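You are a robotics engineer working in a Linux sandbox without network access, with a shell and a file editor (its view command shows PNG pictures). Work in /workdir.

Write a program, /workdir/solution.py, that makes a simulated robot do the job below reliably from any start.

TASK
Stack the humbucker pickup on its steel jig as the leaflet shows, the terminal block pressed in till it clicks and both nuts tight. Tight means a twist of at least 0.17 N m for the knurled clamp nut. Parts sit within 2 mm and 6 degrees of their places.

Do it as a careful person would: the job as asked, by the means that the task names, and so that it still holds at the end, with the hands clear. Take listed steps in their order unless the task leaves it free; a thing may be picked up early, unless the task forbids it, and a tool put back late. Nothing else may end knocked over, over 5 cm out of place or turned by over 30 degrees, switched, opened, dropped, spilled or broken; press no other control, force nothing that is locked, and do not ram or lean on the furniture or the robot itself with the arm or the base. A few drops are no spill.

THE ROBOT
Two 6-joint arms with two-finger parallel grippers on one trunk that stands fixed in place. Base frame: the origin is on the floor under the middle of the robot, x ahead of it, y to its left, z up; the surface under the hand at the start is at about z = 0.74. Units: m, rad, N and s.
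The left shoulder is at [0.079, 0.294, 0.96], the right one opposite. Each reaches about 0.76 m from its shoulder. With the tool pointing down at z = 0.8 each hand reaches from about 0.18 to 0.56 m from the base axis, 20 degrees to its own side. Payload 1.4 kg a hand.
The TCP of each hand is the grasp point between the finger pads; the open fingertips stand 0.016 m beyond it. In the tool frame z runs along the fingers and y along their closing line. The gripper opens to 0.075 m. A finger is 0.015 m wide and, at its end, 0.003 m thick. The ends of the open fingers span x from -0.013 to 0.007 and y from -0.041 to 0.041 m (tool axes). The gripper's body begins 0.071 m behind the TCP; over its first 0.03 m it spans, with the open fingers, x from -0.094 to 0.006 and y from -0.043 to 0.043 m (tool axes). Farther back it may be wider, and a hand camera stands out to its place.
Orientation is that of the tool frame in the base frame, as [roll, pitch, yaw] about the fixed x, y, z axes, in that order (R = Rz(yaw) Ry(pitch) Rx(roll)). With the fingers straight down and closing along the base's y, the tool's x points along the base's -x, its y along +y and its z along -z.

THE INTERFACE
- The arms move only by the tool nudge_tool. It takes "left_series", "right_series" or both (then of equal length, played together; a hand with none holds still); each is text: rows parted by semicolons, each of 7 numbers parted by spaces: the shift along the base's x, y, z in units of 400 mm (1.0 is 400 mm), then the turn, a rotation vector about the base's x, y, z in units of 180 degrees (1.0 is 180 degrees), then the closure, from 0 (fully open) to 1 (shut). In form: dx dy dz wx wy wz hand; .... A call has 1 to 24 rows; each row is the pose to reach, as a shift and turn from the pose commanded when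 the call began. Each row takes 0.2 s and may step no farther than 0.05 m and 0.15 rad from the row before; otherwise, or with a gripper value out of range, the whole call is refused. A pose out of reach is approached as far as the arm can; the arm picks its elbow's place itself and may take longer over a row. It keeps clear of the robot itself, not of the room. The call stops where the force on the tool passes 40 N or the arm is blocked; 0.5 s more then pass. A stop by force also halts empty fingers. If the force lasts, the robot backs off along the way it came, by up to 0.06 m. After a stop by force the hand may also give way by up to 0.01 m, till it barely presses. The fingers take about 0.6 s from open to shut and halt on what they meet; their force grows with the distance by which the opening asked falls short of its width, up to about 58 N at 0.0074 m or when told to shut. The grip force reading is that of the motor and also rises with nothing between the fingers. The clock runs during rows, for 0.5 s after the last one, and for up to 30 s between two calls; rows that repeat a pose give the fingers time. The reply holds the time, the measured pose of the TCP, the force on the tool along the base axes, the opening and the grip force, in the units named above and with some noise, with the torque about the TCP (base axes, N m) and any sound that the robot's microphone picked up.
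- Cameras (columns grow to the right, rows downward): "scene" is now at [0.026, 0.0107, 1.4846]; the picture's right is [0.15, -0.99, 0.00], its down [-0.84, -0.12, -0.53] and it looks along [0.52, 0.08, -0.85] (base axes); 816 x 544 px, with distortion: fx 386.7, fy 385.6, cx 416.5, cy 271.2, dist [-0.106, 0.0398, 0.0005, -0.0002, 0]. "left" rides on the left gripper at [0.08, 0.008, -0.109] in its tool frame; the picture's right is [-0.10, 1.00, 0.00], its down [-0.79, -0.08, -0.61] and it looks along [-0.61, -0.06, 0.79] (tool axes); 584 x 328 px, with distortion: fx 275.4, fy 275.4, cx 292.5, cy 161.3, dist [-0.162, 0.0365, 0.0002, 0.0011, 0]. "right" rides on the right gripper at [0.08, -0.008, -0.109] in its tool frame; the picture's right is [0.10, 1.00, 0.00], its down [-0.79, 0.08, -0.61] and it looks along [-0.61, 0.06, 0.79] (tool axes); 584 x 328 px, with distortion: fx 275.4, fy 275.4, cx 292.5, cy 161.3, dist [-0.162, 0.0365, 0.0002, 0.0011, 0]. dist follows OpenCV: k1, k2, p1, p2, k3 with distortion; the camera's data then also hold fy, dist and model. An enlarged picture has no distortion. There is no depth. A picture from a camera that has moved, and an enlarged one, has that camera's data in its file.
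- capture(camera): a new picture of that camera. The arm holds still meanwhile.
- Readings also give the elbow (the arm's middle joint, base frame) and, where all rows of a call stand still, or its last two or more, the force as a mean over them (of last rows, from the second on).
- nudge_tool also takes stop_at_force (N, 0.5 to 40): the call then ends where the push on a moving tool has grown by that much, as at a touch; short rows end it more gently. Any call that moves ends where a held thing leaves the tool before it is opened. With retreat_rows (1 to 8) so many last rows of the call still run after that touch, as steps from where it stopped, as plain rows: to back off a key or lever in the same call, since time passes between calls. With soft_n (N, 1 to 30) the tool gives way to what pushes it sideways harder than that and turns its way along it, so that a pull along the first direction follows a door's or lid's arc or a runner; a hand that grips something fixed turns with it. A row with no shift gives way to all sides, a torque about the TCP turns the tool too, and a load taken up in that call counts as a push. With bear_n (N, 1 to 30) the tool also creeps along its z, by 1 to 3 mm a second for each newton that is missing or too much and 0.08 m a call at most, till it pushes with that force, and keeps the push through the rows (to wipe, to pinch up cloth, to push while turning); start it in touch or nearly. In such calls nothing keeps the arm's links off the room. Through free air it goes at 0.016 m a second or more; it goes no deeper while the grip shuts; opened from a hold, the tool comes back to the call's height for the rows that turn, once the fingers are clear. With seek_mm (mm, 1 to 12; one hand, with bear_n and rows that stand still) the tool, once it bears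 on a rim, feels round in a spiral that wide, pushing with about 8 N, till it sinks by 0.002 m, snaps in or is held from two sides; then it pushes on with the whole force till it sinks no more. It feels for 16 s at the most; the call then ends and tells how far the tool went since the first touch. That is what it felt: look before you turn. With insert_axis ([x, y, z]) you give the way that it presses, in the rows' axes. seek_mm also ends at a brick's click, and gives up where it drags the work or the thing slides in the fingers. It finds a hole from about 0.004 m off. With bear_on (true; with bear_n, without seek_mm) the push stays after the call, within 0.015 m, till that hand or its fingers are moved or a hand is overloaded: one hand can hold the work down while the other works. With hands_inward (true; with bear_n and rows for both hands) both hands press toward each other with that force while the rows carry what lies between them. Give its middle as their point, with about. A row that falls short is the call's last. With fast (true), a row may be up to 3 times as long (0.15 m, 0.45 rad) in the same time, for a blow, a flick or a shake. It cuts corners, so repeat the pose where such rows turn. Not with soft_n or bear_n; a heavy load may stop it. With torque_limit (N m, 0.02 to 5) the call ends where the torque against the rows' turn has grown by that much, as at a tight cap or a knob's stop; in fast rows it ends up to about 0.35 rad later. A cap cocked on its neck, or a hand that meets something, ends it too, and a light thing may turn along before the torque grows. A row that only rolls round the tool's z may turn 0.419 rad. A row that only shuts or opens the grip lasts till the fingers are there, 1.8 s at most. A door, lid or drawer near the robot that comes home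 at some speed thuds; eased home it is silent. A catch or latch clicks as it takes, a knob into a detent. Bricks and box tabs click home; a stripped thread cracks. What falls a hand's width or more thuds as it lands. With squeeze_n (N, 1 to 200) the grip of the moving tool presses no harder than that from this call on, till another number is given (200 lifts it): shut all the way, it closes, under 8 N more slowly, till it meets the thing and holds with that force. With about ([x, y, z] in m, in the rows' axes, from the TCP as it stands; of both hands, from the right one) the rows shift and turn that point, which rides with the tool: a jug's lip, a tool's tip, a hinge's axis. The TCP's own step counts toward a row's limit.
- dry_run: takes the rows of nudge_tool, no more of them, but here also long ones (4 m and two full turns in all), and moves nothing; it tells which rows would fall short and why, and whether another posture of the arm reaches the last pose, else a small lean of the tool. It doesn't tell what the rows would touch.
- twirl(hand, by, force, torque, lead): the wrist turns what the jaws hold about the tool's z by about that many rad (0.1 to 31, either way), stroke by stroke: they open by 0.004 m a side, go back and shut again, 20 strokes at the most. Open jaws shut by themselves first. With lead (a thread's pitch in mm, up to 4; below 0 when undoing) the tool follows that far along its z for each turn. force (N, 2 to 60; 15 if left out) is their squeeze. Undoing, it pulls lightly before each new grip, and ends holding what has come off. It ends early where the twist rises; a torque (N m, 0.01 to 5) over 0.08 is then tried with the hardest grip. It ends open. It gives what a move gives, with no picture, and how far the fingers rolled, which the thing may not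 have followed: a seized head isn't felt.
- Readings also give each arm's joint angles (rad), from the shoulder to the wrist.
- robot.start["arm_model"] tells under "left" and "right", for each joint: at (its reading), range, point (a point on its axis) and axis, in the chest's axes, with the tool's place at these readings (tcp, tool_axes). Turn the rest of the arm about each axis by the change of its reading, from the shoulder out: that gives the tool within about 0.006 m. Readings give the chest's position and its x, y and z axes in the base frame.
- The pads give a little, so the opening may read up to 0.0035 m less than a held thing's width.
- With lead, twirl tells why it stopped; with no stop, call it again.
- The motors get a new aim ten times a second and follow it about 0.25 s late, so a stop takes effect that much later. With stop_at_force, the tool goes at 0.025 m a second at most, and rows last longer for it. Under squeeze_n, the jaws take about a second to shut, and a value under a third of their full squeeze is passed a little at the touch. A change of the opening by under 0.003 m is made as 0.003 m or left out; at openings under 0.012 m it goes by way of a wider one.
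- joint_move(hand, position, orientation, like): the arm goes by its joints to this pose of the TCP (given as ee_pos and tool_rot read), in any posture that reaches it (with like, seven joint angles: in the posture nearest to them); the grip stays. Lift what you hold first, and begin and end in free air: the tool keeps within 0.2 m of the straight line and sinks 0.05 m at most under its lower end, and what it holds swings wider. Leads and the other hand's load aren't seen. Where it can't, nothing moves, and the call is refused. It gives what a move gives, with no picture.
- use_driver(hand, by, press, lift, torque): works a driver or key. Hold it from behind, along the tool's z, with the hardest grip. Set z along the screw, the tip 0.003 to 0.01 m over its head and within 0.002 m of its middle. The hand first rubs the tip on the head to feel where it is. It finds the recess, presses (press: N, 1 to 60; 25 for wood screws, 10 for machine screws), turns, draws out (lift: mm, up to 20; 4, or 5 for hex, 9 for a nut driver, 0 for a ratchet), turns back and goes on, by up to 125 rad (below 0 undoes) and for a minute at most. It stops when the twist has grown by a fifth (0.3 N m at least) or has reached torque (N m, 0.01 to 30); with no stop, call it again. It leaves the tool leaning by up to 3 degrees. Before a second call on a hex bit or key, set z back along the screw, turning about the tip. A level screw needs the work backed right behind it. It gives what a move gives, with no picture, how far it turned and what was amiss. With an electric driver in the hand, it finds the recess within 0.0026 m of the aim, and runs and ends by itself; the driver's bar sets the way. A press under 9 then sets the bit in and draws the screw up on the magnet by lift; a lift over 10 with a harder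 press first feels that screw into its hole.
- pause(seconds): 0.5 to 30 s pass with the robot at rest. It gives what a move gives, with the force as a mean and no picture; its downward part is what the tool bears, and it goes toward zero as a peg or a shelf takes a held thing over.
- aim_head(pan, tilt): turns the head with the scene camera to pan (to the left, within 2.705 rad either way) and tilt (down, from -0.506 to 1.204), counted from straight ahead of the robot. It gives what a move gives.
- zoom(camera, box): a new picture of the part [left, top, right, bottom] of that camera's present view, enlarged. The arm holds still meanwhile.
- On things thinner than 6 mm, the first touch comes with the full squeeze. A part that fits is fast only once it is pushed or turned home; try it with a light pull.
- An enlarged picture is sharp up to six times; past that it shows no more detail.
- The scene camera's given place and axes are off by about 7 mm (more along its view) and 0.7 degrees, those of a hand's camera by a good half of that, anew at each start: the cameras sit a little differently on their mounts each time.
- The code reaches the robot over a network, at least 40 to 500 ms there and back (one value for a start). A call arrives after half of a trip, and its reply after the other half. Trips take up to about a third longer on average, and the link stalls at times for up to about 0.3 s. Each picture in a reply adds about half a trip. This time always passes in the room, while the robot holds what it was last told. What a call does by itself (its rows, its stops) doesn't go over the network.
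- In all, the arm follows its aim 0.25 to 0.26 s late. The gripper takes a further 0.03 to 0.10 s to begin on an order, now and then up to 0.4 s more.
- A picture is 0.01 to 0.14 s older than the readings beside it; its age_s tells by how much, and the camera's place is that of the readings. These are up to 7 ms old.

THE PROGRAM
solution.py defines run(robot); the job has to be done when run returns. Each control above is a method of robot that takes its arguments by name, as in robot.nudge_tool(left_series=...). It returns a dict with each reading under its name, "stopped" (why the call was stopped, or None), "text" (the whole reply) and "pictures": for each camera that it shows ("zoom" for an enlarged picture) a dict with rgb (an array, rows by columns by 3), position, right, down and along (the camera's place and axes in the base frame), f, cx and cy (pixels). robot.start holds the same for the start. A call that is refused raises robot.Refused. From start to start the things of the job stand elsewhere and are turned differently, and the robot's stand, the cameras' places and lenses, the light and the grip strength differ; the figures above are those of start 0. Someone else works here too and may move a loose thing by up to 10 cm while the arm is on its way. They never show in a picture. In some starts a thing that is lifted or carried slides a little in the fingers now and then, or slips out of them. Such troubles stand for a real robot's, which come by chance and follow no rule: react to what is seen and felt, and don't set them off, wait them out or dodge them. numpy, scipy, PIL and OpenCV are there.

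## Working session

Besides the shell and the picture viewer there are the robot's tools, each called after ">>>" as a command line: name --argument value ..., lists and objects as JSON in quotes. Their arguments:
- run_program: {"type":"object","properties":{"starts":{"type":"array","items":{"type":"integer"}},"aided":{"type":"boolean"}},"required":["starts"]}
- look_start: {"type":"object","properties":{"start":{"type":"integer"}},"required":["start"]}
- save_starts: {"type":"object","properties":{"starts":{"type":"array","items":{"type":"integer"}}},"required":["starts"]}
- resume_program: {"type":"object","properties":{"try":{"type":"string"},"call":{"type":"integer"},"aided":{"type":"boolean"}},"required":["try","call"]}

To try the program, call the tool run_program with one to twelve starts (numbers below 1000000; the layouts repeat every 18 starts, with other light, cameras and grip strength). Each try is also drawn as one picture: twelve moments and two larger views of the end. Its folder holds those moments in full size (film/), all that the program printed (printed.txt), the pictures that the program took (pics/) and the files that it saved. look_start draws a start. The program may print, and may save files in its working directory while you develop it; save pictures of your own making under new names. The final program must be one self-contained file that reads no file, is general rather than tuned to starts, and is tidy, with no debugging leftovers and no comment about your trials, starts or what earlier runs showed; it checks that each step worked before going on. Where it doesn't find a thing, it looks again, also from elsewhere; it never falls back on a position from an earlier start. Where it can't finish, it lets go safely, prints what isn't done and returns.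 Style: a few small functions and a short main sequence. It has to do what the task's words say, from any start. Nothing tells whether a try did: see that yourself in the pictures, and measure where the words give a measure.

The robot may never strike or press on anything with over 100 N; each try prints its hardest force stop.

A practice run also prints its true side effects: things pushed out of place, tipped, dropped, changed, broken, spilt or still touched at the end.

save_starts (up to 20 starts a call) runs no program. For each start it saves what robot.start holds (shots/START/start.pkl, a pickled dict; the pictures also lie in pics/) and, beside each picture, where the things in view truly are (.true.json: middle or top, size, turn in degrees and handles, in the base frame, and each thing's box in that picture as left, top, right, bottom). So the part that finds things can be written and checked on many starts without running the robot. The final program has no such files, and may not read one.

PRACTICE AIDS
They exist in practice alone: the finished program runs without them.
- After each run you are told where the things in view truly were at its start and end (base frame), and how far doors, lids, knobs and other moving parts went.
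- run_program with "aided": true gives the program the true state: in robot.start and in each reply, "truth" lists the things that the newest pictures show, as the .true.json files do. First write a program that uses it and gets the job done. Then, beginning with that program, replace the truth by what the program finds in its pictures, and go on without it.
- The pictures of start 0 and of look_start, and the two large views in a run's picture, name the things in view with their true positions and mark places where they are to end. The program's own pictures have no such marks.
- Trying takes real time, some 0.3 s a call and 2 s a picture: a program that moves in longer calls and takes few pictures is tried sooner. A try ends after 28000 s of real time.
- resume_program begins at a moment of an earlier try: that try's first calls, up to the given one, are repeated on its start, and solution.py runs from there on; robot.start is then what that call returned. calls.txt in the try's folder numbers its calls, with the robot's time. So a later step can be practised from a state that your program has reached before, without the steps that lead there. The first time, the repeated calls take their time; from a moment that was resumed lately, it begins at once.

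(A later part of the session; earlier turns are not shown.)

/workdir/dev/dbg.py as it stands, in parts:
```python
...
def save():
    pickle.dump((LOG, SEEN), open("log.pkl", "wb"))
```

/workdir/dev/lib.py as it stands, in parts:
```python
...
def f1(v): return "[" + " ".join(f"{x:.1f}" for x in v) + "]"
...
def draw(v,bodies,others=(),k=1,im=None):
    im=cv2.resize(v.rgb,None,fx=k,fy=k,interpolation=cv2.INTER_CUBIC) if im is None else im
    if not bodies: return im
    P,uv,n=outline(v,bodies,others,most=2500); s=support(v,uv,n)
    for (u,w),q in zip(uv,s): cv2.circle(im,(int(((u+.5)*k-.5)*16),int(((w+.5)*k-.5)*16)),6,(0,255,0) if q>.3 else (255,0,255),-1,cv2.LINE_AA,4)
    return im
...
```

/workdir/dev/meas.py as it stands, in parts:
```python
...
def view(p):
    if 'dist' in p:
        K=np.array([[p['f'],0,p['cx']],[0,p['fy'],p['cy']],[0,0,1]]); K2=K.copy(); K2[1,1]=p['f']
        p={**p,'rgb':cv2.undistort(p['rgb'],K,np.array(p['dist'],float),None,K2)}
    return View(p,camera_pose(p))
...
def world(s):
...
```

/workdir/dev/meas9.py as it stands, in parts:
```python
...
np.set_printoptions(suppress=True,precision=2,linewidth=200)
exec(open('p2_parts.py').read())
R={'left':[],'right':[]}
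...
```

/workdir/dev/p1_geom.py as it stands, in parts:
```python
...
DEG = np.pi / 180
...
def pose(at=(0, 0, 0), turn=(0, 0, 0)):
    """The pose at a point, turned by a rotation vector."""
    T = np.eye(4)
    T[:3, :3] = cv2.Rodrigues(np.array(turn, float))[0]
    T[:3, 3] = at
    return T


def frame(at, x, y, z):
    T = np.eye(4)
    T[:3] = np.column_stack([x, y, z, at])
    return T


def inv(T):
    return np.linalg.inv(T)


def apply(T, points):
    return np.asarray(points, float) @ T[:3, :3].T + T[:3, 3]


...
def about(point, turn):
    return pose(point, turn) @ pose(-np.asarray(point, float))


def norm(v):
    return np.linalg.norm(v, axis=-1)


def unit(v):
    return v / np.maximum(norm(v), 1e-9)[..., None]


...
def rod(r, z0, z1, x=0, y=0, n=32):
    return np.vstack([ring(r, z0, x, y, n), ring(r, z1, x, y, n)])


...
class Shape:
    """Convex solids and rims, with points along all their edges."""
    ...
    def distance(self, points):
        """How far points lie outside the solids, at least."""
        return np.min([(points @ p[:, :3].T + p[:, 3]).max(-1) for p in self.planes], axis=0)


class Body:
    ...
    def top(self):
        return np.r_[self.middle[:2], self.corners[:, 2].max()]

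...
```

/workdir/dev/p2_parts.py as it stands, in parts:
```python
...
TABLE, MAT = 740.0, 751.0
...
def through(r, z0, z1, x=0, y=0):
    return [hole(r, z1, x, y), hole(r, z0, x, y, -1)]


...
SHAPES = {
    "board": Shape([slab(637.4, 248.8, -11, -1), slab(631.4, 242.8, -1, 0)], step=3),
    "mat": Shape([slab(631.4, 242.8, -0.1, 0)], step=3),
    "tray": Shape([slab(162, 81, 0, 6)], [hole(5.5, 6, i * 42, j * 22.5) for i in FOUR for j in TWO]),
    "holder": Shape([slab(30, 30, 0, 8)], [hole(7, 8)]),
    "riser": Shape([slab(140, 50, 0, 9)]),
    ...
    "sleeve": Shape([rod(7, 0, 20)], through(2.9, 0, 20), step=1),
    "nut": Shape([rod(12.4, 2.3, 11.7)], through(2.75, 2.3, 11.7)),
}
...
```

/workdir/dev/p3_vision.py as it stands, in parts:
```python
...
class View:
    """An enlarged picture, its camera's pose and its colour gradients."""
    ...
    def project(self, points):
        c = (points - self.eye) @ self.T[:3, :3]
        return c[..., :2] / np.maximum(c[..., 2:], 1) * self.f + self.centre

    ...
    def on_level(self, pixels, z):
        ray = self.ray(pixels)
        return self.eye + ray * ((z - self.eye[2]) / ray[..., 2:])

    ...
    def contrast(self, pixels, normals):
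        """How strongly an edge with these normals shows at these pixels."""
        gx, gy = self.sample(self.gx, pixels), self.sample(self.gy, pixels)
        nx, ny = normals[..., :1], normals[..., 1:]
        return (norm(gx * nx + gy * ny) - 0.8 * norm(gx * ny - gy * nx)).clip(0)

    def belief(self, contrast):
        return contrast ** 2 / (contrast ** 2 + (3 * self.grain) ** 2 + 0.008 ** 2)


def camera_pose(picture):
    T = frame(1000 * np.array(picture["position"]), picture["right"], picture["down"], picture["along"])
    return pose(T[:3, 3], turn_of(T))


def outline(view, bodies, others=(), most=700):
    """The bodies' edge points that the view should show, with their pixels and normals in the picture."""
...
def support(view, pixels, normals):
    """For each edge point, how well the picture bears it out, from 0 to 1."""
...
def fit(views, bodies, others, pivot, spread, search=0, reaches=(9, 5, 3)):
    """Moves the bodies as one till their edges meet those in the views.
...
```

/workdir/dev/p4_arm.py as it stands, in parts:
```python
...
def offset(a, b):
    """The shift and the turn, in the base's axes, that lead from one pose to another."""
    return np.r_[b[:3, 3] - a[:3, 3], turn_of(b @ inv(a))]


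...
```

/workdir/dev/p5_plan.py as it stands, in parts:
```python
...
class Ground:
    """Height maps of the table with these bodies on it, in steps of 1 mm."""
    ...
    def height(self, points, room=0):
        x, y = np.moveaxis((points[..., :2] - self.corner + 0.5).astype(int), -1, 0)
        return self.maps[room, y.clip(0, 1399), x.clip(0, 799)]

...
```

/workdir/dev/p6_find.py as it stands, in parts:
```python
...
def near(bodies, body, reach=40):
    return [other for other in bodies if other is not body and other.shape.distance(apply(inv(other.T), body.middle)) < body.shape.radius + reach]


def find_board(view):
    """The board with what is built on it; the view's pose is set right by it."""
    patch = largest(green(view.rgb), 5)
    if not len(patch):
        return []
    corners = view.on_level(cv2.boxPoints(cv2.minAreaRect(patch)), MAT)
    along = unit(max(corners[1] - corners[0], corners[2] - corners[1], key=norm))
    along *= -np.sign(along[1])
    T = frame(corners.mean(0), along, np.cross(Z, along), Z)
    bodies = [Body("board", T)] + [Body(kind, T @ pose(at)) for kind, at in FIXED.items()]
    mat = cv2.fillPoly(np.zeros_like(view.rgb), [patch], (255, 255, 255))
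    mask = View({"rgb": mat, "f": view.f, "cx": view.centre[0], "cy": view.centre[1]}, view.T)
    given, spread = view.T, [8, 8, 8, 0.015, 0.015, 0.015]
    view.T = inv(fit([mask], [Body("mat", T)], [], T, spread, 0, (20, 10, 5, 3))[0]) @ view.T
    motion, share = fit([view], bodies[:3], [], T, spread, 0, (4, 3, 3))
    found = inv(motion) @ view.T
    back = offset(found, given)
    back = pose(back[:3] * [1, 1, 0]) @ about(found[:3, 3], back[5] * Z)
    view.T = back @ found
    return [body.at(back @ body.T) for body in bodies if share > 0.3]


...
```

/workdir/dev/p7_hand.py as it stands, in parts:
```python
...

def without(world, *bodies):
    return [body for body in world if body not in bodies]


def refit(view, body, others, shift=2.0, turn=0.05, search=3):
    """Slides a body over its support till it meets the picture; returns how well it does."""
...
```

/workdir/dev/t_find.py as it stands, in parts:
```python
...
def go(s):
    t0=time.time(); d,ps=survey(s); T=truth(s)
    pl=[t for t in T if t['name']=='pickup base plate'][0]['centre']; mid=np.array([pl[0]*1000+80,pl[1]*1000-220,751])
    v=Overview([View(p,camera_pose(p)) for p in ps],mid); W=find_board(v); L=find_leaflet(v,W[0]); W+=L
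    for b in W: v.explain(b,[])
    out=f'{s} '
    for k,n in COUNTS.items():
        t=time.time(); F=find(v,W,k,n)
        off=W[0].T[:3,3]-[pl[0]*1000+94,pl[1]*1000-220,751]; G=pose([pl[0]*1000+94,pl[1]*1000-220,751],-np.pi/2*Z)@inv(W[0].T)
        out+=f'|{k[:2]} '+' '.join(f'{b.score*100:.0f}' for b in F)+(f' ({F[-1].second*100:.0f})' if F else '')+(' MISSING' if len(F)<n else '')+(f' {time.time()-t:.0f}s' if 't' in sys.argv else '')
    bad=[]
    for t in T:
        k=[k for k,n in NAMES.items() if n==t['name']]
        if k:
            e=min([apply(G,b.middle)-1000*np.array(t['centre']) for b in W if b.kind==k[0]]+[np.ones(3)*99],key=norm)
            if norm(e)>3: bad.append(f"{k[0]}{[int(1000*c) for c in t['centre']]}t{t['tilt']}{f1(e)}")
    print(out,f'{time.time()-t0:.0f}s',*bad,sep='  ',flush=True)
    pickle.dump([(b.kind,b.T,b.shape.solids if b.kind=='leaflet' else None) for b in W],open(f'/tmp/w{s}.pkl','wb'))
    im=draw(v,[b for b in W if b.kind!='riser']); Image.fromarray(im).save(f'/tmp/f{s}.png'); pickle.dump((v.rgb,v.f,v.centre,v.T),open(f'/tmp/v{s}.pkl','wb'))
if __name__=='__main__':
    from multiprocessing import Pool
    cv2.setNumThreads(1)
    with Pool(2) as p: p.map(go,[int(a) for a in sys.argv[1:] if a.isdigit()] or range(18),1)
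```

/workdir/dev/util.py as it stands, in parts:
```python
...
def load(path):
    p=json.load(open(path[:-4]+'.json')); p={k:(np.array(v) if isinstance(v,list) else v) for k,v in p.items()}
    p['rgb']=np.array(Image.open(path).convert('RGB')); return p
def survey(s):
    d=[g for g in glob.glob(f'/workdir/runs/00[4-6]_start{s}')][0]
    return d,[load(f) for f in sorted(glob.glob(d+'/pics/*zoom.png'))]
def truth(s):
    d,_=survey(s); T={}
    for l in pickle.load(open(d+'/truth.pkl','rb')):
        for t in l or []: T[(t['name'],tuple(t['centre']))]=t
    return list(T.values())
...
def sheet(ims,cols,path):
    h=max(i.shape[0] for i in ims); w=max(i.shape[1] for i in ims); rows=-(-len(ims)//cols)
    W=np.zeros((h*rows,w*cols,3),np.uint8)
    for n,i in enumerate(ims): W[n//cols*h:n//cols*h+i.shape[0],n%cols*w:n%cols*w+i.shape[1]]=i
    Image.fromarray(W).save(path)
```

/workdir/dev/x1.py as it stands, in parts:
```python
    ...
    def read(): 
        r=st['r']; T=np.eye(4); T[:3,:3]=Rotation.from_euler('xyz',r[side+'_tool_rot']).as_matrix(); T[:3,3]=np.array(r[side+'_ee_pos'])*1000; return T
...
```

View /tmp/a.png

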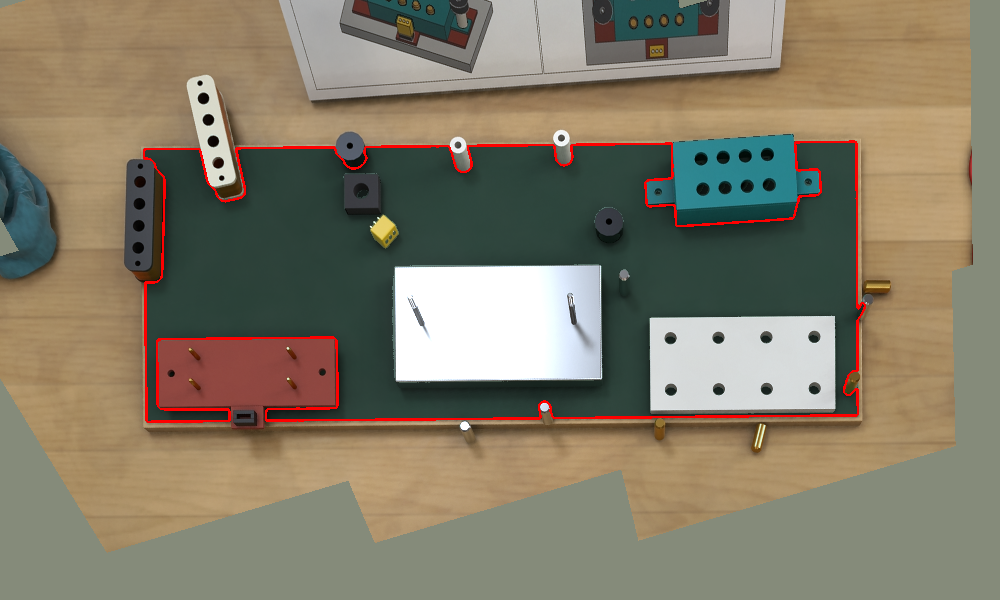

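```bash
cd /workdir/dev; python - <<'E'
s=open('p6_find.py').read()
s=s.replace("cv2.fillPoly(np.zeros_like(view.rgb), [patch], (255, 255, 255))","cv2.fillConvexPoly(np.zeros_like(view.rgb), cv2.convexHull(patch), (255, 255, 255))")
open('p6_find.py','w').write(s)
s=open('p2_parts.py').read()
s=s.replace("Shape([rod(12.4, 2.3, 11.7)], through(2.75, 2.3, 11.7))","Shape([rod(12.4, 2.3, 11.7), rod(5, 0, 2.3)], through(2.75, 0, 11.7))")
open('p2_parts.py','w').write(s)
s=open('t_find.py').read()
s=s.replace("if norm(e)>3: bad.append(","if norm(e)>3: crops.append(v.project(apply(inv(G),1000*np.array(t['centre']))).astype(int)); bad.append(").replace("    bad=[]","    bad=[]; crops=[]")
s=s.replace("im=draw(v,[b for b in W if b.kind!='riser']); Image.fromarray(im).save(f'/tmp/f{s}.png');","im=cv2.resize(v.rgb,None,fx=2,fy=2,interpolation=cv2.INTER_CUBIC)\n    for b in W[4:]: draw(v,[b],near(W,b),2,im)\n    Image.fromarray(im).save(f'/tmp/f{s}.png');")
s=s.replace("if __name__","""    return [cv2.putText(np.ascontiguousarray(im[max(0,2*y-140):2*y+140,max(0,2*x-140):2*x+140]),str(s),(2,14),0,.5,(255,255,0)) for x,y in crops]
if __name__""").replace("with Pool(2) as p: p.map(go,[int(a) for a in sys.argv[1:] if a.isdigit()] or range(18),1)","with Pool(2) as p: ims=sum(p.map(go,[int(a) for a in sys.argv[1:] if a.isdigit()] or range(18),1),[])\n    if ims: sheet(ims[:21],min(7,len(ims)),'/tmp/a.png')")
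open('t_find.py','w').write(s)
E
rm /tmp/a.png; export OMP_NUM_THREADS=1 OPENBLAS_NUM_THREADS=1; python t_find.py 0 3 4 7 9 11 14 15 16 | sort -n | cut -c1-420
```

```text
0 |ji 92 (29)|pl 70 (14)|co 96 (10)|co 82 78 (39)|bl 63 (24)|nu 96 93 (7)|sl 93 93 (28)|po 86 85 78 76 59 58 55 53 (44)  14s  pole[495, 189, 762]t0[-6.2 -2.6 0.5]
3 |ji 92 (27)|pl 68 (14)|co 96 (14)|co 75 69 (55)|bl 63 (41)|nu 91 80 (9)|sl 93 74 (32)|po 88 71 63 62 61 56 50 (34) MISSING  15s  pole[388, -34, 751]t0[-6.1 -62.7 -6.3]  pole[467, -145, 763]t29[-0.1 -0.9 5.0]
4 |ji 78 (25)|pl 76 (15)|co 96 (23)|co 82 74 (29)|bl 82 (43)|nu 89 82 (20)|sl 87 76 (32)|po 91 81 75 67 62 57 55 50 (45)  16s  pole[440, -237, 751]t0[-0.2 2.9 2.3]
7 |ji 93 (29)|pl 69 (17)|co 94 (17)|co 72 41 (37)|bl 73 (41)|nu 94 90 (11)|sl 91 86 (44)|po 79 77 77 67 66 62 47 45 (41)  15s  pole[503, 166, 762]t0[-12.6 -4.0 0.5]  coil[491, 384, 754]t37[-6.1 -9.0 6.0]  pole[381, 154, 745]t90[-2.6 -0.4 6.5]
9 |ji 94 (29)|pl 68 (12)|co 98 (12)|co 89 73 (47)|bl 63 (18)|nu 92 83 (7)|sl 93 72 (37)|po 76 75 73 69 64 61 58 52 (41)  18s  pole[625, -188, 762]t0[6.2 -1.5 -6.3]  sleeve[593, 263, 761]t0[3.2 1.1 -3.0]
11 |ji 96 (26)|pl 67 (15)|co 98 (9)|co 72 46 (35)|bl 63 (19)|nu 95 90 (11)|sl 95 94 (27)|po 87 84 79 76 59 55 55 52 (28)  16s  coil[648, 455, 759]t17[-6.6 -8.2 3.7]
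14 |ji 95 (26)|pl 66 (14)|co 93 (18)|co 82 80 (41)|bl 82 (40)|nu 93 74 (7)|sl 88 84 (18)|po 76 75 72 70 57 52 51 48 (29)  17s  pole[517, -185, 745]t90[-2.6 2.5 1.7]
15 |ji 95 (23)|pl 70 (9)|co 96 (11)|co 81 72 (32)|bl 63 (14)|nu 94 86 (17)|sl 98 94 (41)|po 85 80 71 69 67 63 61 59 (29)  14s
16 |ji 80 (29)|pl 62 (13)|co 94 (19)|co 84 60 (11)|bl 61 (39)|nu 94 90 (38)|sl 88 84 (67)|po 80 75 64 64 56 54 52 49 (48)  13s  pole[390, 331, 751]t0[12.5 -50.8 11.5]  pole[491, 103, 762]t0[13.5 -56.9 0.5]  pole[388, -28, 751]t0[111.5 30.0 11.5]
```

View /tmp/a.png

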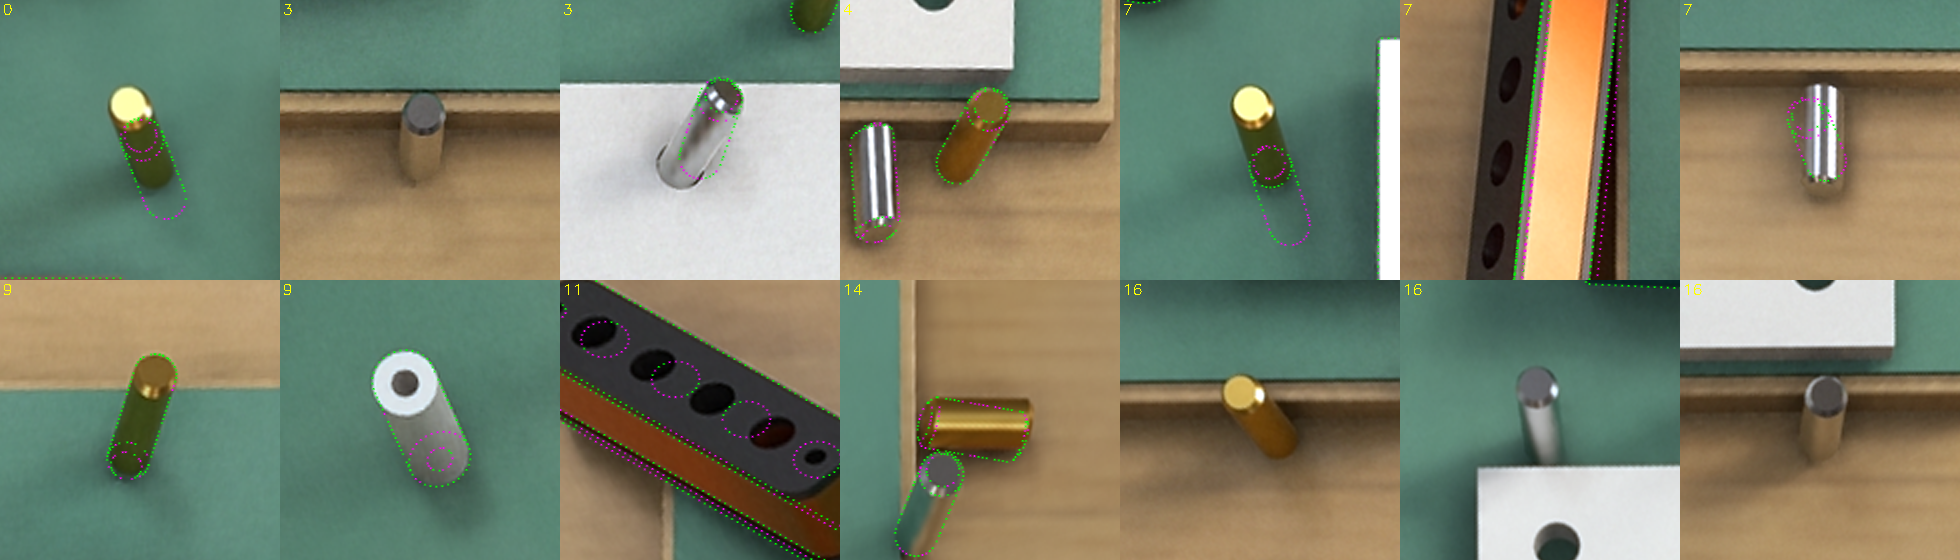

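```bash
cd /workdir/dev; cat > p6_find.py <<'E'


# ---------------------------------------------------------------- finding the things

FIXED = {"tray": (212.8, -76.9, 0), "holder": (-120.1, 75.6, 0), "riser": (-220, -83, 0)}     # on the board, in its axes
MAT_COLOUR = np.array([0.415, 0.61, 0.535])
GRAIN, WAYS = 0.45, 8                # mm a pixel of the view from above, and how many directions of edges are told apart
FLAT, SIDE, END = (0, 0, 0), (90, 0, 0), (0, 90, 0)

# For each kind: its colours, and how it may lie, each way with the range of turns that look different.
LOOKS = {
    "jig": (["grey"], [(FLAT, 180)]),
    "plate": (["red"], [(FLAT, 360)]),
    "cover": (["teal"], [(FLAT, 180)]),
    "coil": (["grey", "copper", "glare"], [(FLAT, 180), (SIDE, 180), ((20, 0, 0), 360), ((42, 0, 0), 360), ((0, 10, 0), 360)]),
    "block": (["yellow"], [(SIDE, 360), (END, 360), (FLAT, 180), ((180, 0, 0), 180)]),
    "nut": (["dark"], [(FLAT, 1)]),
    "sleeve": (["grey"], [(FLAT, 1), (SIDE, 180)]),
    "pole": (["grey", "brass", "glare"], [(FLAT, 1), (SIDE, 180), ((25, 0, 0), 360)]),
}


def colours_of(rgb):
    r, g, b = np.moveaxis(cv2.blur(rgb, (3, 3)) / np.float32(215), -1, 0) + 0.03
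    grey = (r > 0.8 * g) & (r < 1.17 * g) & (b > 0.78 * g) & (b < 1.35 * g)
    return {"grey": grey, "dark": grey & (g < 0.55), "glare": (r > 1.05) & (g > 0.9), "red": (r > 1.55 * g) & (b > 0.7 * g),
            "teal": (g > 1.9 * r) & (b > 0.95 * g), "yellow": (b < 0.55 * g) & (r < 1.35 * g) & (r > 0.95 * g),
            "copper": (r > 1.3 * g) & (b < 0.7 * g), "brass": (b < 0.55 * g) & (r > 0.8 * g)}


def green(rgb):
    r, g, b = np.moveaxis(cv2.GaussianBlur(rgb, (0, 0), 1.5).astype(np.float32), -1, 0)
    return (g > 1.2 * r) & (g < 1.9 * r) & (g > 1.07 * b) & (g < 1.7 * b) & (g > 30)


def square(width):
    return np.ones((width, width), np.uint8)


def largest(mask, opening):
    """The hull of the largest patch of a mask, without what is thinner than the opening."""
    solid = np.zeros(mask.shape, np.uint8)
    cv2.drawContours(solid, cv2.findContours(mask.astype(np.uint8), cv2.RETR_EXTERNAL, cv2.CHAIN_APPROX_SIMPLE)[0], -1, 1, -1)
    patches = cv2.findContours(cv2.morphologyEx(solid, cv2.MORPH_OPEN, square(opening)), cv2.RETR_EXTERNAL, cv2.CHAIN_APPROX_SIMPLE)[0]
    return cv2.convexHull(max(patches, key=cv2.contourArea))[:, 0] if patches else []


def way_of(normals):
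    return (np.arctan2(normals[:, 1], normals[:, 0]) * WAYS / np.pi).round().astype(int) % WAYS


def leans(body):
    return abs(body.T[2, :3]).max() < np.cos(1.5 * DEG)


class Overview(View):
    """Pictures from one eye, joined into one that looks straight down, with the edges that nothing explains yet."""

    def __init__(self, views, middle, size=(540, 900)):
        eye, shape = views[0].eye, (np.array(size) / GRAIN).astype(int)
        self.T, self.f = frame(eye, -Y, -X, -Z), (eye[2] - MAT) / GRAIN
        self.centre = shape[::-1] / 2 + (middle - eye)[1::-1] / GRAIN
        corners = np.float32([[0, 0], [0, 1], [1, 0], [1, 1]] * shape[::-1])
        total, weights = np.zeros((*shape, 3), np.float32), np.full((*shape, 1), 1e-6, np.float32)
        for view in views:
            warp = cv2.getPerspectiveTransform(view.project(self.on_level(corners, MAT)).astype(np.float32), corners)
            inside = np.minimum(*np.meshgrid(*(np.minimum(np.arange(n), np.arange(n)[::-1]) for n in view.size)))
            rgb, weight = (cv2.warpPerspective(image.astype(np.float32), warp, tuple(shape[::-1])) for image in (view.rgb, inside))
            both = (weight > 2) & (weights[..., 0] > 2)
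            gain = np.median((total / weights)[both] / (rgb[both] + 1e-3), axis=0) if both.any() else 1
            total += gain * rgb * weight[..., None]
            weights += weight[..., None]
        rgb = np.where(weights > 0.5, total / weights, total.sum((0, 1)) / weights.sum())
        white = np.median(rgb[green(rgb)], axis=0) / MAT_COLOUR
        super().__init__({"rgb": (215 * rgb / white).clip(0, 255).astype(np.uint8), "f": self.f,
                          "cx": self.centre[0], "cy": self.centre[1]}, self.T)
        gx, gy = self.gx[::2, ::2], self.gy[::2, ::2]
        across = [norm(gx * np.cos(a) + gy * np.sin(a)) for a in (np.arange(WAYS, dtype=np.float32) * np.pi / WAYS)]
        self.edges = np.array([self.belief((across[i] - 0.8 * across[i - WAYS // 2]).clip(0)) for i in range(WAYS)])
        self.bare = cv2.erode((weights[..., 0] > 0.5).astype(np.uint8), square(9))
        self.free = np.repeat(self.bare[None, ::2, ::2], WAYS, 0)
        self.colours = colours_of(self.rgb)

    def cover(self, body, solids=slice(None)):
        """The pixels that some of a body's solids cover, as an index."""
        pixels = self.project(body.corners).clip(0, self.size - 1).astype(int)
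        low, label = pixels.min(0), np.zeros(np.ptp(pixels, axis=0)[::-1] + 1, np.uint8)
        parts = [apply(body.T, corners) for corners in body.shape.solids]
        for i in np.argsort([-norm(part.mean(0) - self.eye) for part in parts]):
            hull = cv2.convexHull((self.project(parts[i]) - low).round().astype(np.int32))
            cv2.fillConvexPoly(label, hull, int(i in range(len(parts))[solids]))
        rows, columns = np.nonzero(label)
        return rows + low[1], columns + low[0]

    def explain(self, body, others):
        """Takes a body's edges off the maps, and all of it where nothing could lie on it."""
        _, pixels, normals = outline(self, [body], others, 5000)
        taken = np.zeros_like(self.bare)
        taken[self.cover(body, {"board": slice(0), "tray": slice(0), "riser": slice(0), "jig": slice(1, None)}.get(body.kind, slice(None)))] = 1
        for corners, _ in body.shape.rims:
            cv2.fillConvexPoly(taken, self.project(apply(body.T, corners)).astype(np.int32), 1)
        self.bare &= 1 - cv2.dilate(taken, square(3))
        for way, free in enumerate(self.free):
            line = np.zeros_like(free)
            line[tuple((pixels[(way_of(normals) - way + 1) % WAYS < 3] / 2).round().astype(int).T[::-1])] = 1
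            free &= (1 - cv2.dilate(line, square(3))) & self.bare[::2, ::2]

    def guesses(self, kind, most):
        """Rough poses at which the free edges and the colours look most like a thing of this kind."""
        shape, (colours, ways) = SHAPES[kind], LOOKS[kind]
        slack = int(np.clip(shape.radius / 18, 1, 4))
        edges = np.array([cv2.dilate(e, square(2 * slack + 1)) for e in self.edges * self.free])
        width = int(min(np.ptp(shape.corners, axis=0)[:2]) / GRAIN / 2)
        seeds = cv2.blur(np.float32(np.any([self.colours[c][::2, ::2] for c in colours], 0) * self.bare[::2, ::2]), (width, width)) > 0.45
        seeds &= cv2.blur(edges.mean(0), (int(shape.radius / GRAIN),) * 2) > 0.05
        step = slack + (slack > 1)
        seeds = np.argwhere(seeds[::step, ::step]) * step
        tiles, found = (seeds // 80) @ [100, 1], []
        for here in (seeds[tiles == tile] for tile in np.unique(tiles)):
            origin = 2 * here.mean(0)[::-1]
            for lie, yaw in ((lie, yaw) for lie, span in ways for yaw in np.arange(0, span * DEG, min(0.27, 2 * slack / shape.radius))):
                turn = pose(turn=yaw * Z) @ pose(turn=np.array(lie) * DEG)
                _, pixels, normals = outline(self, [self.placed(kind, turn, origin)], most=60)
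                at = (here[:, None] + ((pixels - origin)[:, ::-1] / 2).round().astype(int)).clip(0, np.array(edges.shape[1:]) - 1)
                score = edges[way_of(normals), at[..., 0], at[..., 1]].sum(1) / max(len(pixels), 20)
                while score.max() > 0.35:
                    found.append((score.max(), lie, turn, here[score.argmax()]))
                    score *= norm(here - found[-1][-1]) > 0.6 * shape.radius
        chosen = []
        for _, lie, turn, at in sorted(found, key=lambda guess: -guess[0]):
            same = [norm(at - there) < 0.6 * shape.radius for other, _, there in chosen if other == lie]
            if len(same) < most and sum(same) < (1 if len(ways) < 4 else 2):
                chosen.append((lie, turn, at))
        return [self.placed(kind, turn, 2 * at[::-1]) for _, turn, at in chosen]

    def placed(self, kind, turn, pixel):
        """A body on the level of the mat, turned so, with the middle of its top at this pixel."""
        body = Body(kind, turn)
        return body.at(pose(self.on_level(pixel, MAT + np.ptp(body.corners[:, 2])) - body.top) @ turn)

    def score(self, body, others):
        """How well the picture bears a body out, from 0 to 1."""
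        _, pixels, normals = outline(self, [body], others)
        shown = body
        if body.kind == "pole":     # its sides mirror what it stands on
            shown = Body("top", np.eye(4), Shape([body.corners[body.corners[:, 2] > body.top[2] - 4]], step=99))
        cover = self.cover(shown)
        if len(pixels) < 30 or not len(cover[0]):
            return 0
        columns, rows = (pixels / 2).round().astype(int).T
        edges = np.where(self.free[way_of(normals), rows, columns], support(self, pixels, normals), 0.3).mean()
        colour = np.any([self.colours[colour][cover] for colour in LOOKS[body.kind][0]], axis=0).mean()
        return edges * min(1, colour / 0.75) * min(1, 0.3 + self.bare[cover].mean())


def settle(body, eye, ground):
    """Slides a body along its line of sight till it rests on the ground."""
    ray = (eye - body.middle) / (eye - body.middle)[2]
    low = body.T[2, 3] if body.kind == "jig" else body.corners[:, 2].min()
    level = MAT if ground.height(body.middle + (MAT - low) * ray) > MAT - 0.5 else TABLE
    lifts = level - low + np.arange(0, 0.1 if body.kind == "jig" else 40, 0.25)
    points = apply(body.T, body.shape.points[::3])
    tried = points + unit(body.middle - points) * [2.5, 2.5, 0] + lifts[:, None, None] * ray
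    return body.at(pose(lifts[np.argmax((ground.height(tried) - tried[..., 2]).max(1) < 0.7)] * ray) @ body.T)


def refine(view, body, others, ground, shift=3.0):
    """The body as it meets the view while resting on the ground: level and, where the ground is uneven, leaning."""
    body, fits = settle(body, view.eye, ground), []
    uneven = np.ptp(ground.height(np.vstack([body.corners, body.middle]), 1)) > 3
    for lean in [1e-3] * (not leans(body)) + [0.2] * int(uneven):
        for search in (0, body.shape.radius / 5, 0)[:2 + (lean > 0.1)]:
            motion, _ = fit([view], [body], others, pose(body.middle), [shift, shift, 0.05, lean, lean, 0.15], search * (lean > 0.1), (7, 4, 3))
            body = settle(body.at(motion @ body.T), view.eye, ground)
        fits.append(body)
    return fits


def near(bodies, body, reach=40):
    return [other for other in without(bodies, body)
            if other.shape.distance(apply(inv(other.T), body.middle)) < body.shape.radius + reach]


def without(world, *bodies):
    return [body for body in world if body not in bodies]


def find_board(view):
    """The board with what is built on it; the view's pose is set right by it."""
    patch = largest(green(view.rgb), 5)
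    if not len(patch):
        return []
    corners = view.on_level(cv2.boxPoints(cv2.minAreaRect(patch)), MAT)
    along = unit(max(corners[1] - corners[0], corners[2] - corners[1], key=norm))
    along *= -np.sign(along[1])
    T = frame(corners.mean(0), along, np.cross(Z, along), Z)
    bodies = [Body("board", T)] + [Body(kind, T @ pose(at)) for kind, at in FIXED.items()]
    mat = cv2.fillConvexPoly(np.zeros_like(view.rgb), patch, (255, 255, 255))
    mask = View({"rgb": mat, "f": view.f, "cx": view.centre[0], "cy": view.centre[1]}, view.T)
    given, spread = view.T, [8, 8, 8, 0.015, 0.015, 0.015]
    view.T = inv(fit([mask], [Body("mat", T)], [], T, spread, 0, (20, 10, 5, 3))[0]) @ view.T
    motion, share = fit([view], bodies[:3], [], T, spread, 0, (4, 3, 3))
    found = inv(motion) @ view.T
    back = offset(found, given)
    back = pose(back[:3] * [1, 1, 0]) @ about(found[:3, 3], back[5] * Z)
    view.T = back @ found
    return [body.at(back @ body.T) for body in bodies if share > 0.3]


def find_leaflet(view, board):
    """A wall where the leaflet stands, behind the board."""
    mask = (view.colours["grey"] & ~view.colours["dark"]).astype(np.uint8)
    mask[view.cover(board)] = mask[int(view.project(board.middle)[1]):] = 0
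    mask = cv2.morphologyEx(mask, cv2.MORPH_CLOSE, square(7))
    mask[:12] = cv2.morphologyEx(mask[:12].max(0, keepdims=True), cv2.MORPH_CLOSE, np.ones((1, 300), np.uint8))
    patch = largest(mask, 95)
    if not len(patch):
        return []
    foot = view.on_level(patch, TABLE)
    return [Body("leaflet", np.eye(4), Shape([np.vstack([foot, foot + [25, 0, 120]])], step=20))]


def find(view, world, kind, count):
    """Adds to the world the things of a kind that the view shows best, as many as are asked for at most."""
    ground, found = Ground(world), []
    bodies = [body for guess in view.guesses(kind, 2 + 2 * count) for body in refine(view, guess, near(world, guess), ground)]
    scores = [1.0] * len(bodies)
    while bodies and len(found) < count:
        scores = [view.score(body, near(world, body)) - 0.04 * leans(body) if not found or near([found[-1]], body, 5) or body is found[-1] else score
                  for body, score in zip(bodies, scores)]
        best = bodies[np.argmax(scores)]
        best.score = max(scores); best.second = sorted([s for s, b in zip(scores, bodies) if norm(b.middle - best.middle) > 6] + [0])[-1]
        if max(scores) < 0.3:
            break
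        view.explain(best, near(world, best))
        world.append(best)
        found.append(best)
    return found
E
python - <<'E'
s=open('p7_hand.py').read()
s=s.replace('''def without(world, *bodies):
    return [body for body in world if body not in bodies]


''','')
open('p7_hand.py','w').write(s)
E
rm -f /tmp/a.png; export OMP_NUM_THREADS=1 OPENBLAS_NUM_THREADS=1; python t_find.py | sort -n | cut -c1-420
```

```text
0 |ji 92 (26)|pl 72 (15)|co 96 (11)|co 82 79 (45)|bl 63 (41)|nu 96 93 (36)|sl 96 93 (28)|po 86 85 78 76 74 59 58 53 (45)  17s
1 |ji 93 (29)|pl 70 (11)|co 95 (8)|co 79 73 (45)|bl 74 (23)|nu 92 90 (26)|sl 99 98 (31)|po 92 85 80 74 72 67 61 53 (45)  16s
2 |ji 95 (32)|pl 74 (9)|co 97 (12)|co 74 73 (41)|bl 61 (27)|nu 96 95 (32)|sl 98 90 (23)|po 83 82 78 77 76 70 60 54 (50)  22s
3 |ji 92 (27)|pl 70 (15)|co 96 (35)|co 75 71 (30)|bl 71 (52)|nu 91 88 (30)|sl 96 87 (45)|po 88 73 69 68 68 62 60 60 (43)  19s  pole[467, -145, 763]t29[-0.2 -0.9 5.0]
4 |ji 78 (25)|pl 73 (13)|co 96 (14)|co 82 79 (30)|bl 82 (43)|nu 89 88 (19)|sl 88 81 (27)|po 96 85 73 71 69 63 62 54 (41)  20s  pole[440, -237, 751]t0[-0.3 3.0 2.6]
5 |ji 95 (29)|pl 69 (11)|co 93 (12)|co 85 81 (26)|bl 75 (45)|nu 93 93 (38)|sl 94 89 (33)|po 89 86 81 78 77 75 74 66 (56)  20s
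6 |ji 92 (30)|pl 72 (13)|co 95 (14)|co 88 81 (26)|bl 65 (18)|nu 91 90 (36)|sl 93 91 (34)|po 85 84 82 81 78 74 70 46 (45)  22s  pole[381, 100, 745]t90[-12.0 -2.3 6.5]
7 |ji 93 (24)|pl 72 (13)|co 94 (17)|co 72 70 (49)|bl 77 (31)|nu 94 90 (37)|sl 97 91 (45)|po 86 81 77 73 67 66 64 48 (40)  19s
8 |ji 67 (28)|pl 74 (12)|co 93 (13)|co 82 62 (39)|bl 66 (38)|nu 93 86 (26)|sl 98 97 (33)|po 89 82 79 76 74 67 67 61 (34)  20s
9 |ji 94 (23)|pl 71 (15)|co 98 (35)|co 83 76 (59)|bl 64 (19)|nu 92 83 (25)|sl 97 95 (38)|po 83 81 73 69 66 64 61 53 (41)  22s
10 |ji 78 (27)|pl 70 (9)|co 98 (9)|co 80 74 (61)|bl 65 (37)|nu 91 91 (35)|sl 97 95 (44)|po 88 81 75 75 72 68 53 44 (37)  20s
11 |ji 96 (25)|pl 71 (11)|co 98 (10)|co 76 65 (39)|bl 63 (45)|nu 95 87 (27)|sl 97 91 (29)|po 87 84 79 79 61 58 54 52 (28)  19s  coil[648, 455, 759]t17[-9.1 -6.6 10.4]
12 |ji 72 (24)|pl 64 (11)|co 98 (10)|co 88 77 (50)|bl 67 (16)|nu 96 92 (26)|sl 97 93 (25)|po 90 88 88 69 64 62 62 56 (34)  19s
13 |ji 79 (24)|pl 69 (15)|co 98 (11)|co 87 72 (57)|bl 70 (21)|nu 95 86 (37)|sl 94 93 (40)|po 89 83 77 72 64 62 54 46 (39)  19s  pole[381, 4, 745]t90[-5.0 -2.5 6.5]
14 |ji 95 (24)|pl 70 (10)|co 92 (12)|co 85 84 (41)|bl 82 (40)|nu 93 80 (32)|sl 95 92 (24)|po 78 75 70 67 66 60 52 49 (36)  19s
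15 |ji 95 (24)|pl 76 (11)|co 96 (9)|co 81 72 (37)|bl 63 (38)|nu 95 94 (27)|sl 98 94 (41)|po 87 85 73 72 72 63 61 59 (28)  15s
16 |ji 80 (25)|pl 64 (13)|co 94 (10)|co 84 81 (64)|bl 61 (39)|nu 94 94 (38)|sl 91 90 (67)|po 82 82 81 75 72 64 62 54 (51)  20s  coil[650, 522, 758]t13[-8.6 -7.1 11.0]  pole[491, 103, 762]t0[13.5 -56.9 0.5]
17 |ji 89 (31)|pl 76 (11)|co 96 (13)|co 82 77 (28)|bl 68 (27)|nu 96 94 (24)|sl 93 90 (22)|po 92 88 88 83 82 73 71 62 (45)  17s
```

View /tmp/a.png

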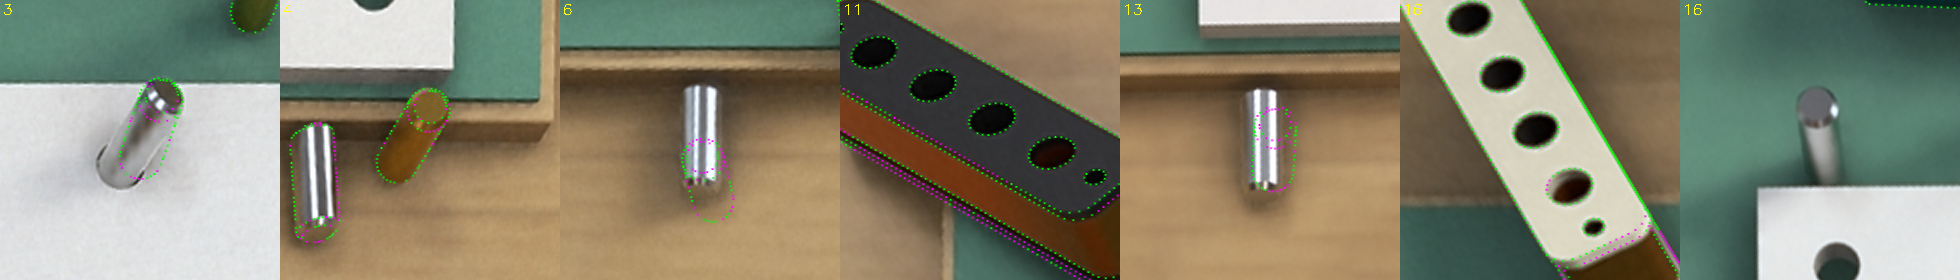

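```bash
cd /workdir/dev; python - <<'E'
s=open('p6_find.py').read()
s=s.replace("    level = MAT if ground.height(body.middle + (MAT - low) * ray) > MAT - 0.5 else TABLE\n","    level = MAT if body.kind == \"jig\" or not leans(body) and ground.height(body.middle + (MAT - low) * ray) > MAT - 0.5 else TABLE\n")
open('p6_find.py','w').write(s)
E
cat > /tmp/d.py <<'E'
import sys; sys.path.insert(0,'/workdir/dev')
from lib import *
for s,c in ((16,[491,103,762]),(6,[381,100,745]),(13,[381,4,745]),(3,[467,-145,763])):
    d,ps=survey(s); T=truth(s)
    pl=[t for t in T if t['name']=='pickup base plate'][0]['centre']; mid=np.array([pl[0]*1000+80,pl[1]*1000-220,751])
    v=Overview([View(p,camera_pose(p)) for p in ps],mid); W=find_board(v); W+=find_leaflet(v,W[0])
    for k,T,_ in pickle.load(open(f'/tmp/w{s}.pkl','rb'))[5:]:
        if k!='pole': W.append(Body(k,T))
    for b in W: v.explain(b,[])
    G=pose([pl[0]*1000+94,pl[1]*1000-220,751],-np.pi/2*Z)@inv(W[0].T); c=apply(inv(G),c); g=Ground(W); gs=v.guesses('pole',18); print(s,len(gs))
    for i,b in enumerate(gs):
        if norm(v.project(b.middle)-v.project(c))<30:
            for r in refine(v,b,near(W,b),g):
                _,px,n=outline(v,[r],near(W,r)); print('  ',i,f1(b.middle-c),f1(b.T[:3,2]),'->',f1(r.middle-c),f1(r.T[:3,2]),round(v.score(r,near(W,r)),2),round(support(v,px,n).mean(),2))
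E
python /tmp/d.py
```

```text
16 54
   3 [-2.8 -0.6 0.9] [-0.4 -0.1 0.9] -> [-3.6 -0.5 0.2] [-0.4 -0.1 0.9] 0.46 0.49
   7 [1.3 0.4 0.5] [0.0 0.0 1.0] -> [0.5 0.1 0.5] [0.0 -0.0 1.0] 0.43 0.49
   19 [4.7 -0.2 -6.3] [1.0 0.3 0.0] -> [-0.5 -0.7 -0.8] [1.0 0.2 0.0] 0.43 0.47
   19 [4.7 -0.2 -6.3] [1.0 0.3 0.0] -> [-1.0 -0.1 -0.3] [1.0 0.1 0.1] 0.4 0.42
   48 [-5.8 0.4 0.5] [0.0 0.0 1.0] -> [-8.8 -1.2 6.0] [-0.0 0.0 1.0] 0.34 0.34
6 54
   5 [-3.1 -1.7 10.7] [1.0 -0.1 0.0] -> [-0.0 1.3 -0.3] [1.0 -0.0 0.0] 0.45 0.53
   5 [-3.1 -1.7 10.7] [1.0 -0.1 0.0] -> [0.1 -0.9 0.1] [1.0 -0.1 0.0] 0.43 0.5
   29 [5.8 -3.5 10.7] [0.8 0.6 0.0] -> [7.3 -2.0 8.7] [0.6 0.8 -0.0] 0.2 0.42
   29 [5.8 -3.5 10.7] [0.8 0.6 0.0] -> [7.5 -2.1 8.2] [0.6 0.8 0.1] 0.19 0.41
   34 [-10.3 3.8 10.7] [0.6 0.8 0.0] -> [-4.7 5.0 -0.3] [0.7 0.7 0.0] 0.26 0.48
   35 [-16.6 -3.2 17.5] [0.0 0.0 1.0] -> [-12.0 -2.3 6.5] [-0.0 0.0 1.0] 0.46 0.46
   44 [-3.5 -2.3 17.5] [0.0 0.0 1.0] -> [0.6 -2.0 6.5] [0.0 0.0 1.0] 0.38 0.45
   48 [-9.6 -0.6 17.5] [0.0 0.0 1.0] -> [-2.7 -1.0 6.5] [-0.0 -0.0 1.0] 0.32 0.32
   53 [-4.4 -9.4 17.5] [0.0 0.0 1.0] -> [0.3 -7.8 6.5] [-0.0 -0.0 1.0] 0.28 0.4
13 54
   7 [-4.1 -0.3 10.7] [1.0 0.1 0.0] -> [-0.5 -1.0 -0.3] [1.0 0.2 -0.0] 0.37 0.47
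   7 [-4.1 -0.3 10.7] [1.0 0.1 0.0] -> [-0.9 -1.1 0.8] [1.0 0.2 -0.1] 0.42 0.5
   28 [-17.7 -0.0 17.5] [0.0 0.0 1.0] -> [-14.5 -2.4 6.5] [-0.0 -0.0 1.0] 0.39 0.46
   41 [-3.7 -0.0 17.5] [0.0 0.0 1.0] -> [2.9 1.6 6.5] [0.0 -0.0 1.0] 0.26 0.46
   44 [3.0 -1.2 10.7] [0.8 0.6 0.0] -> [4.3 3.0 7.0] [0.8 0.7 0.0] 0.2 0.36
   44 [3.0 -1.2 10.7] [0.8 0.6 0.0] -> [4.4 3.2 5.9] [0.8 0.6 0.2] 0.17 0.35
   46 [-9.8 -2.6 17.5] [0.0 0.0 1.0] -> [-4.9 -2.5 6.5] [0.0 0.0 1.0] 0.46 0.53
   49 [-12.1 0.6 10.7] [1.0 0.3 0.0] -> [-8.3 1.0 -0.3] [1.0 0.2 -0.0] 0.21 0.34
   53 [-8.9 4.4 17.5] [0.0 0.0 1.0] -> [-2.9 1.9 6.5] [0.0 0.0 1.0] 0.45 0.45
3 54
   19 [3.9 -3.2 -0.5] [0.0 0.0 1.0] -> [-0.2 -0.9 5.0] [-0.0 -0.0 1.0] 0.6 0.67
   19 [3.9 -3.2 -0.5] [0.0 0.0 1.0] -> [-1.7 -0.1 5.2] [0.2 -0.1 1.0] 0.52 0.61
   20 [5.2 -3.0 -0.1] [-0.3 0.3 0.9] -> [3.2 -1.9 5.4] [-0.4 0.1 0.9] 0.56 0.56
```

```bash
cd /workdir/dev; cat > /tmp/d2.py <<'E'
import sys; sys.path.insert(0,'/workdir/dev')
from lib import *
def go(s):
    d,ps=survey(s); T=truth(s)
    pl=[t for t in T if t['name']=='pickup base plate'][0]['centre']; mid=np.array([pl[0]*1000+80,pl[1]*1000-220,751])
    v=Overview([View(p,camera_pose(p)) for p in ps],mid); W=find_board(v); W+=find_leaflet(v,W[0])
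    for k,T_,_ in pickle.load(open(f'/tmp/w{s}.pkl','rb'))[5:]:
        if k!='pole': W.append(Body(k,T_))
    for b in W: v.explain(b,near(W,b))
    G=pose([pl[0]*1000+94,pl[1]*1000-220,751],-np.pi/2*Z)@inv(W[0].T); g=Ground(W); out=[]
    P=[(apply(inv(G),1000*np.array(t['centre'])),t['tilt']) for t in T if t['name']=='pole piece']
    for b in v.guesses('pole',18):
        for r in refine(v,b,near(W,b),g):
            pts,px,n=outline(v,[r],near(W,r))
            if len(px)<30: continue
            line=px[:,None]+np.arange(-3,4)[:,None]*n[:,None]; c=v.contrast(line,n[:,None])
            cols,rows=(px/2).round().astype(int).T; free=v.free[way_of(n),rows,cols]
            top=v.cover(Body("top",np.eye(4),Shape([r.corners[r.corners[:,2]>r.top[2]-4]],step=99))); al=v.cover(r)
            col=lambda ix:[v.colours[k][ix].mean() for k in('grey','brass','glare')]+[np.any([v.colours[k][ix] for k in('grey','brass','glare')],0).mean()]
            big=Body('b',r.T,Shape([rod(6.5,-2,25)],step=99)); ix=v.cover(big); ring=(np.array(col(ix))*len(ix[0])-np.array(col(al))*len(al[0]))/(len(ix[0])-len(al[0]))
            j=np.argmin([norm(v.project(p)-v.project(r.middle)) for p,_ in P]); e=norm(P[j][0]-r.middle); tilt=np.degrees(np.arccos(abs(r.T[2,2]).clip(0,1)))
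            out.append(dict(s=s,j=j,e=e,px=norm(v.project(P[j][0])-v.project(r.middle)),dt=abs(tilt-P[j][1]),tilt=tilt,c=c,free=free,top=col(top),all=col(al),ring=ring,bare=v.bare[top].mean(),grain=v.grain,z=pts[:,2]-r.top[2],leans=leans(r),mid=r.middle-W[0].T[:3,3],rgb=np.median(v.rgb[top],0),rgball=np.median(v.rgb[al],0)))
    return out
from multiprocessing import Pool
with Pool(2) as p: pickle.dump(p.map(go,range(18)),open('/tmp/cands.pkl','wb'))
E
export OMP_NUM_THREADS=1 OPENBLAS_NUM_THREADS=1; python /tmp/d2.py; cat > /tmp/d3.py <<'E'
import pickle,numpy as np,itertools
R=pickle.load(open('/tmp/cands.pkl','rb'))
def sc(d,floor,ringw,capw,taken,pen):
    top=d['c'][:,2:5].max(1); s=top**2/(top**2+(3*d['grain'])**2+floor**2)*(top>=.9*d['c'].max(1)); s=np.where(d['free'],s,np.minimum(s,taken) if taken>.35 else taken)
    w=1+capw*(d['z']>-3)*(d['tilt']<60)
    return (s*w).sum()/w.sum()*min(1,d['top'][3]/.75)*min(1,.3+d['bare'])*(1-ringw*min(d['ring'][3],.4))-pen*d['leans']
print([round(r[0]['grain'],4) for r in R])
res=[]
for par in itertools.product((.008,.015,.025,.04),(0,.5,1),(0,1),(.3,.7),(.04,.08)):
    wrong=0; marg=[]
    for C in R:
        S=np.array([sc(d,*par) for d in C]); far=max([s for s,d in zip(S,C) if d['px']>30]+[.01]); tr=[]
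        for j in range(8):
            k=[i for i,d in enumerate(C) if d['j']==j and d['px']<=30]
            if not k: wrong+=1; continue
            i=k[np.argmax(S[k])]; wrong+=C[i]['e']>3.5 or C[i]['dt']>15; tr.append(S[i])
        marg.append(min(tr)/far)
    res.append((wrong,np.sort(marg)[:4].round(2).tolist(),par))
for r in sorted(res,key=lambda r:(r[0]-3*sum(r[1][:3])))[:14]: print(r)
print(res[0])
E
python /tmp/d3.py
```

```text
[0.002, 0.002, 0.002, 0.0026, 0.0028, 0.0022, 0.0023, 0.0024, 0.002, 0.002, 0.002, 0.002, 0.002, 0.002, 0.002, 0.002, 0.002, 0.002]
(np.int64(2), [1.05, 1.13, 1.5, 1.62], (0.025, 1, 0, 0.7, 0.08))
(np.int64(2), [1.04, 1.08, 1.47, 1.57], (0.015, 1, 0, 0.7, 0.08))
(np.int64(2), [0.97, 1.07, 1.47, 1.54], (0.025, 1, 0, 0.3, 0.04))
(np.int64(2), [0.97, 1.07, 1.47, 1.54], (0.025, 1, 0, 0.3, 0.08))
(np.int64(2), [0.97, 1.08, 1.43, 1.45], (0.008, 1, 0, 0.7, 0.08))
(np.int64(2), [0.99, 1.01, 1.44, 1.5], (0.015, 1, 0, 0.3, 0.04))
(np.int64(2), [0.99, 1.01, 1.44, 1.5], (0.015, 1, 0, 0.3, 0.08))
(np.int64(2), [0.93, 1.01, 1.41, 1.44], (0.008, 1, 0, 0.3, 0.04))
(np.int64(2), [0.93, 1.01, 1.41, 1.44], (0.008, 1, 0, 0.3, 0.08))
(np.int64(3), [1.05, 1.13, 1.5, 1.62], (0.025, 1, 0, 0.7, 0.04))
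(np.int64(2), [0.85, 1.22, 1.27, 1.38], (0.04, 0.5, 0, 0.7, 0.08))
(np.int64(3), [0.98, 1.22, 1.46, 1.49], (0.04, 1, 0, 0.7, 0.08))
(np.int64(2), [0.91, 1.14, 1.27, 1.53], (0.025, 0.5, 0, 0.7, 0.08))
(np.int64(3), [1.1, 1.22, 1.33, 1.49], (0.015, 1, 1, 0.7, 0.04))
(np.int64(4), [0.8, 0.89, 1.07, 1.29], (0.008, 0, 0, 0.3, 0.04))
```

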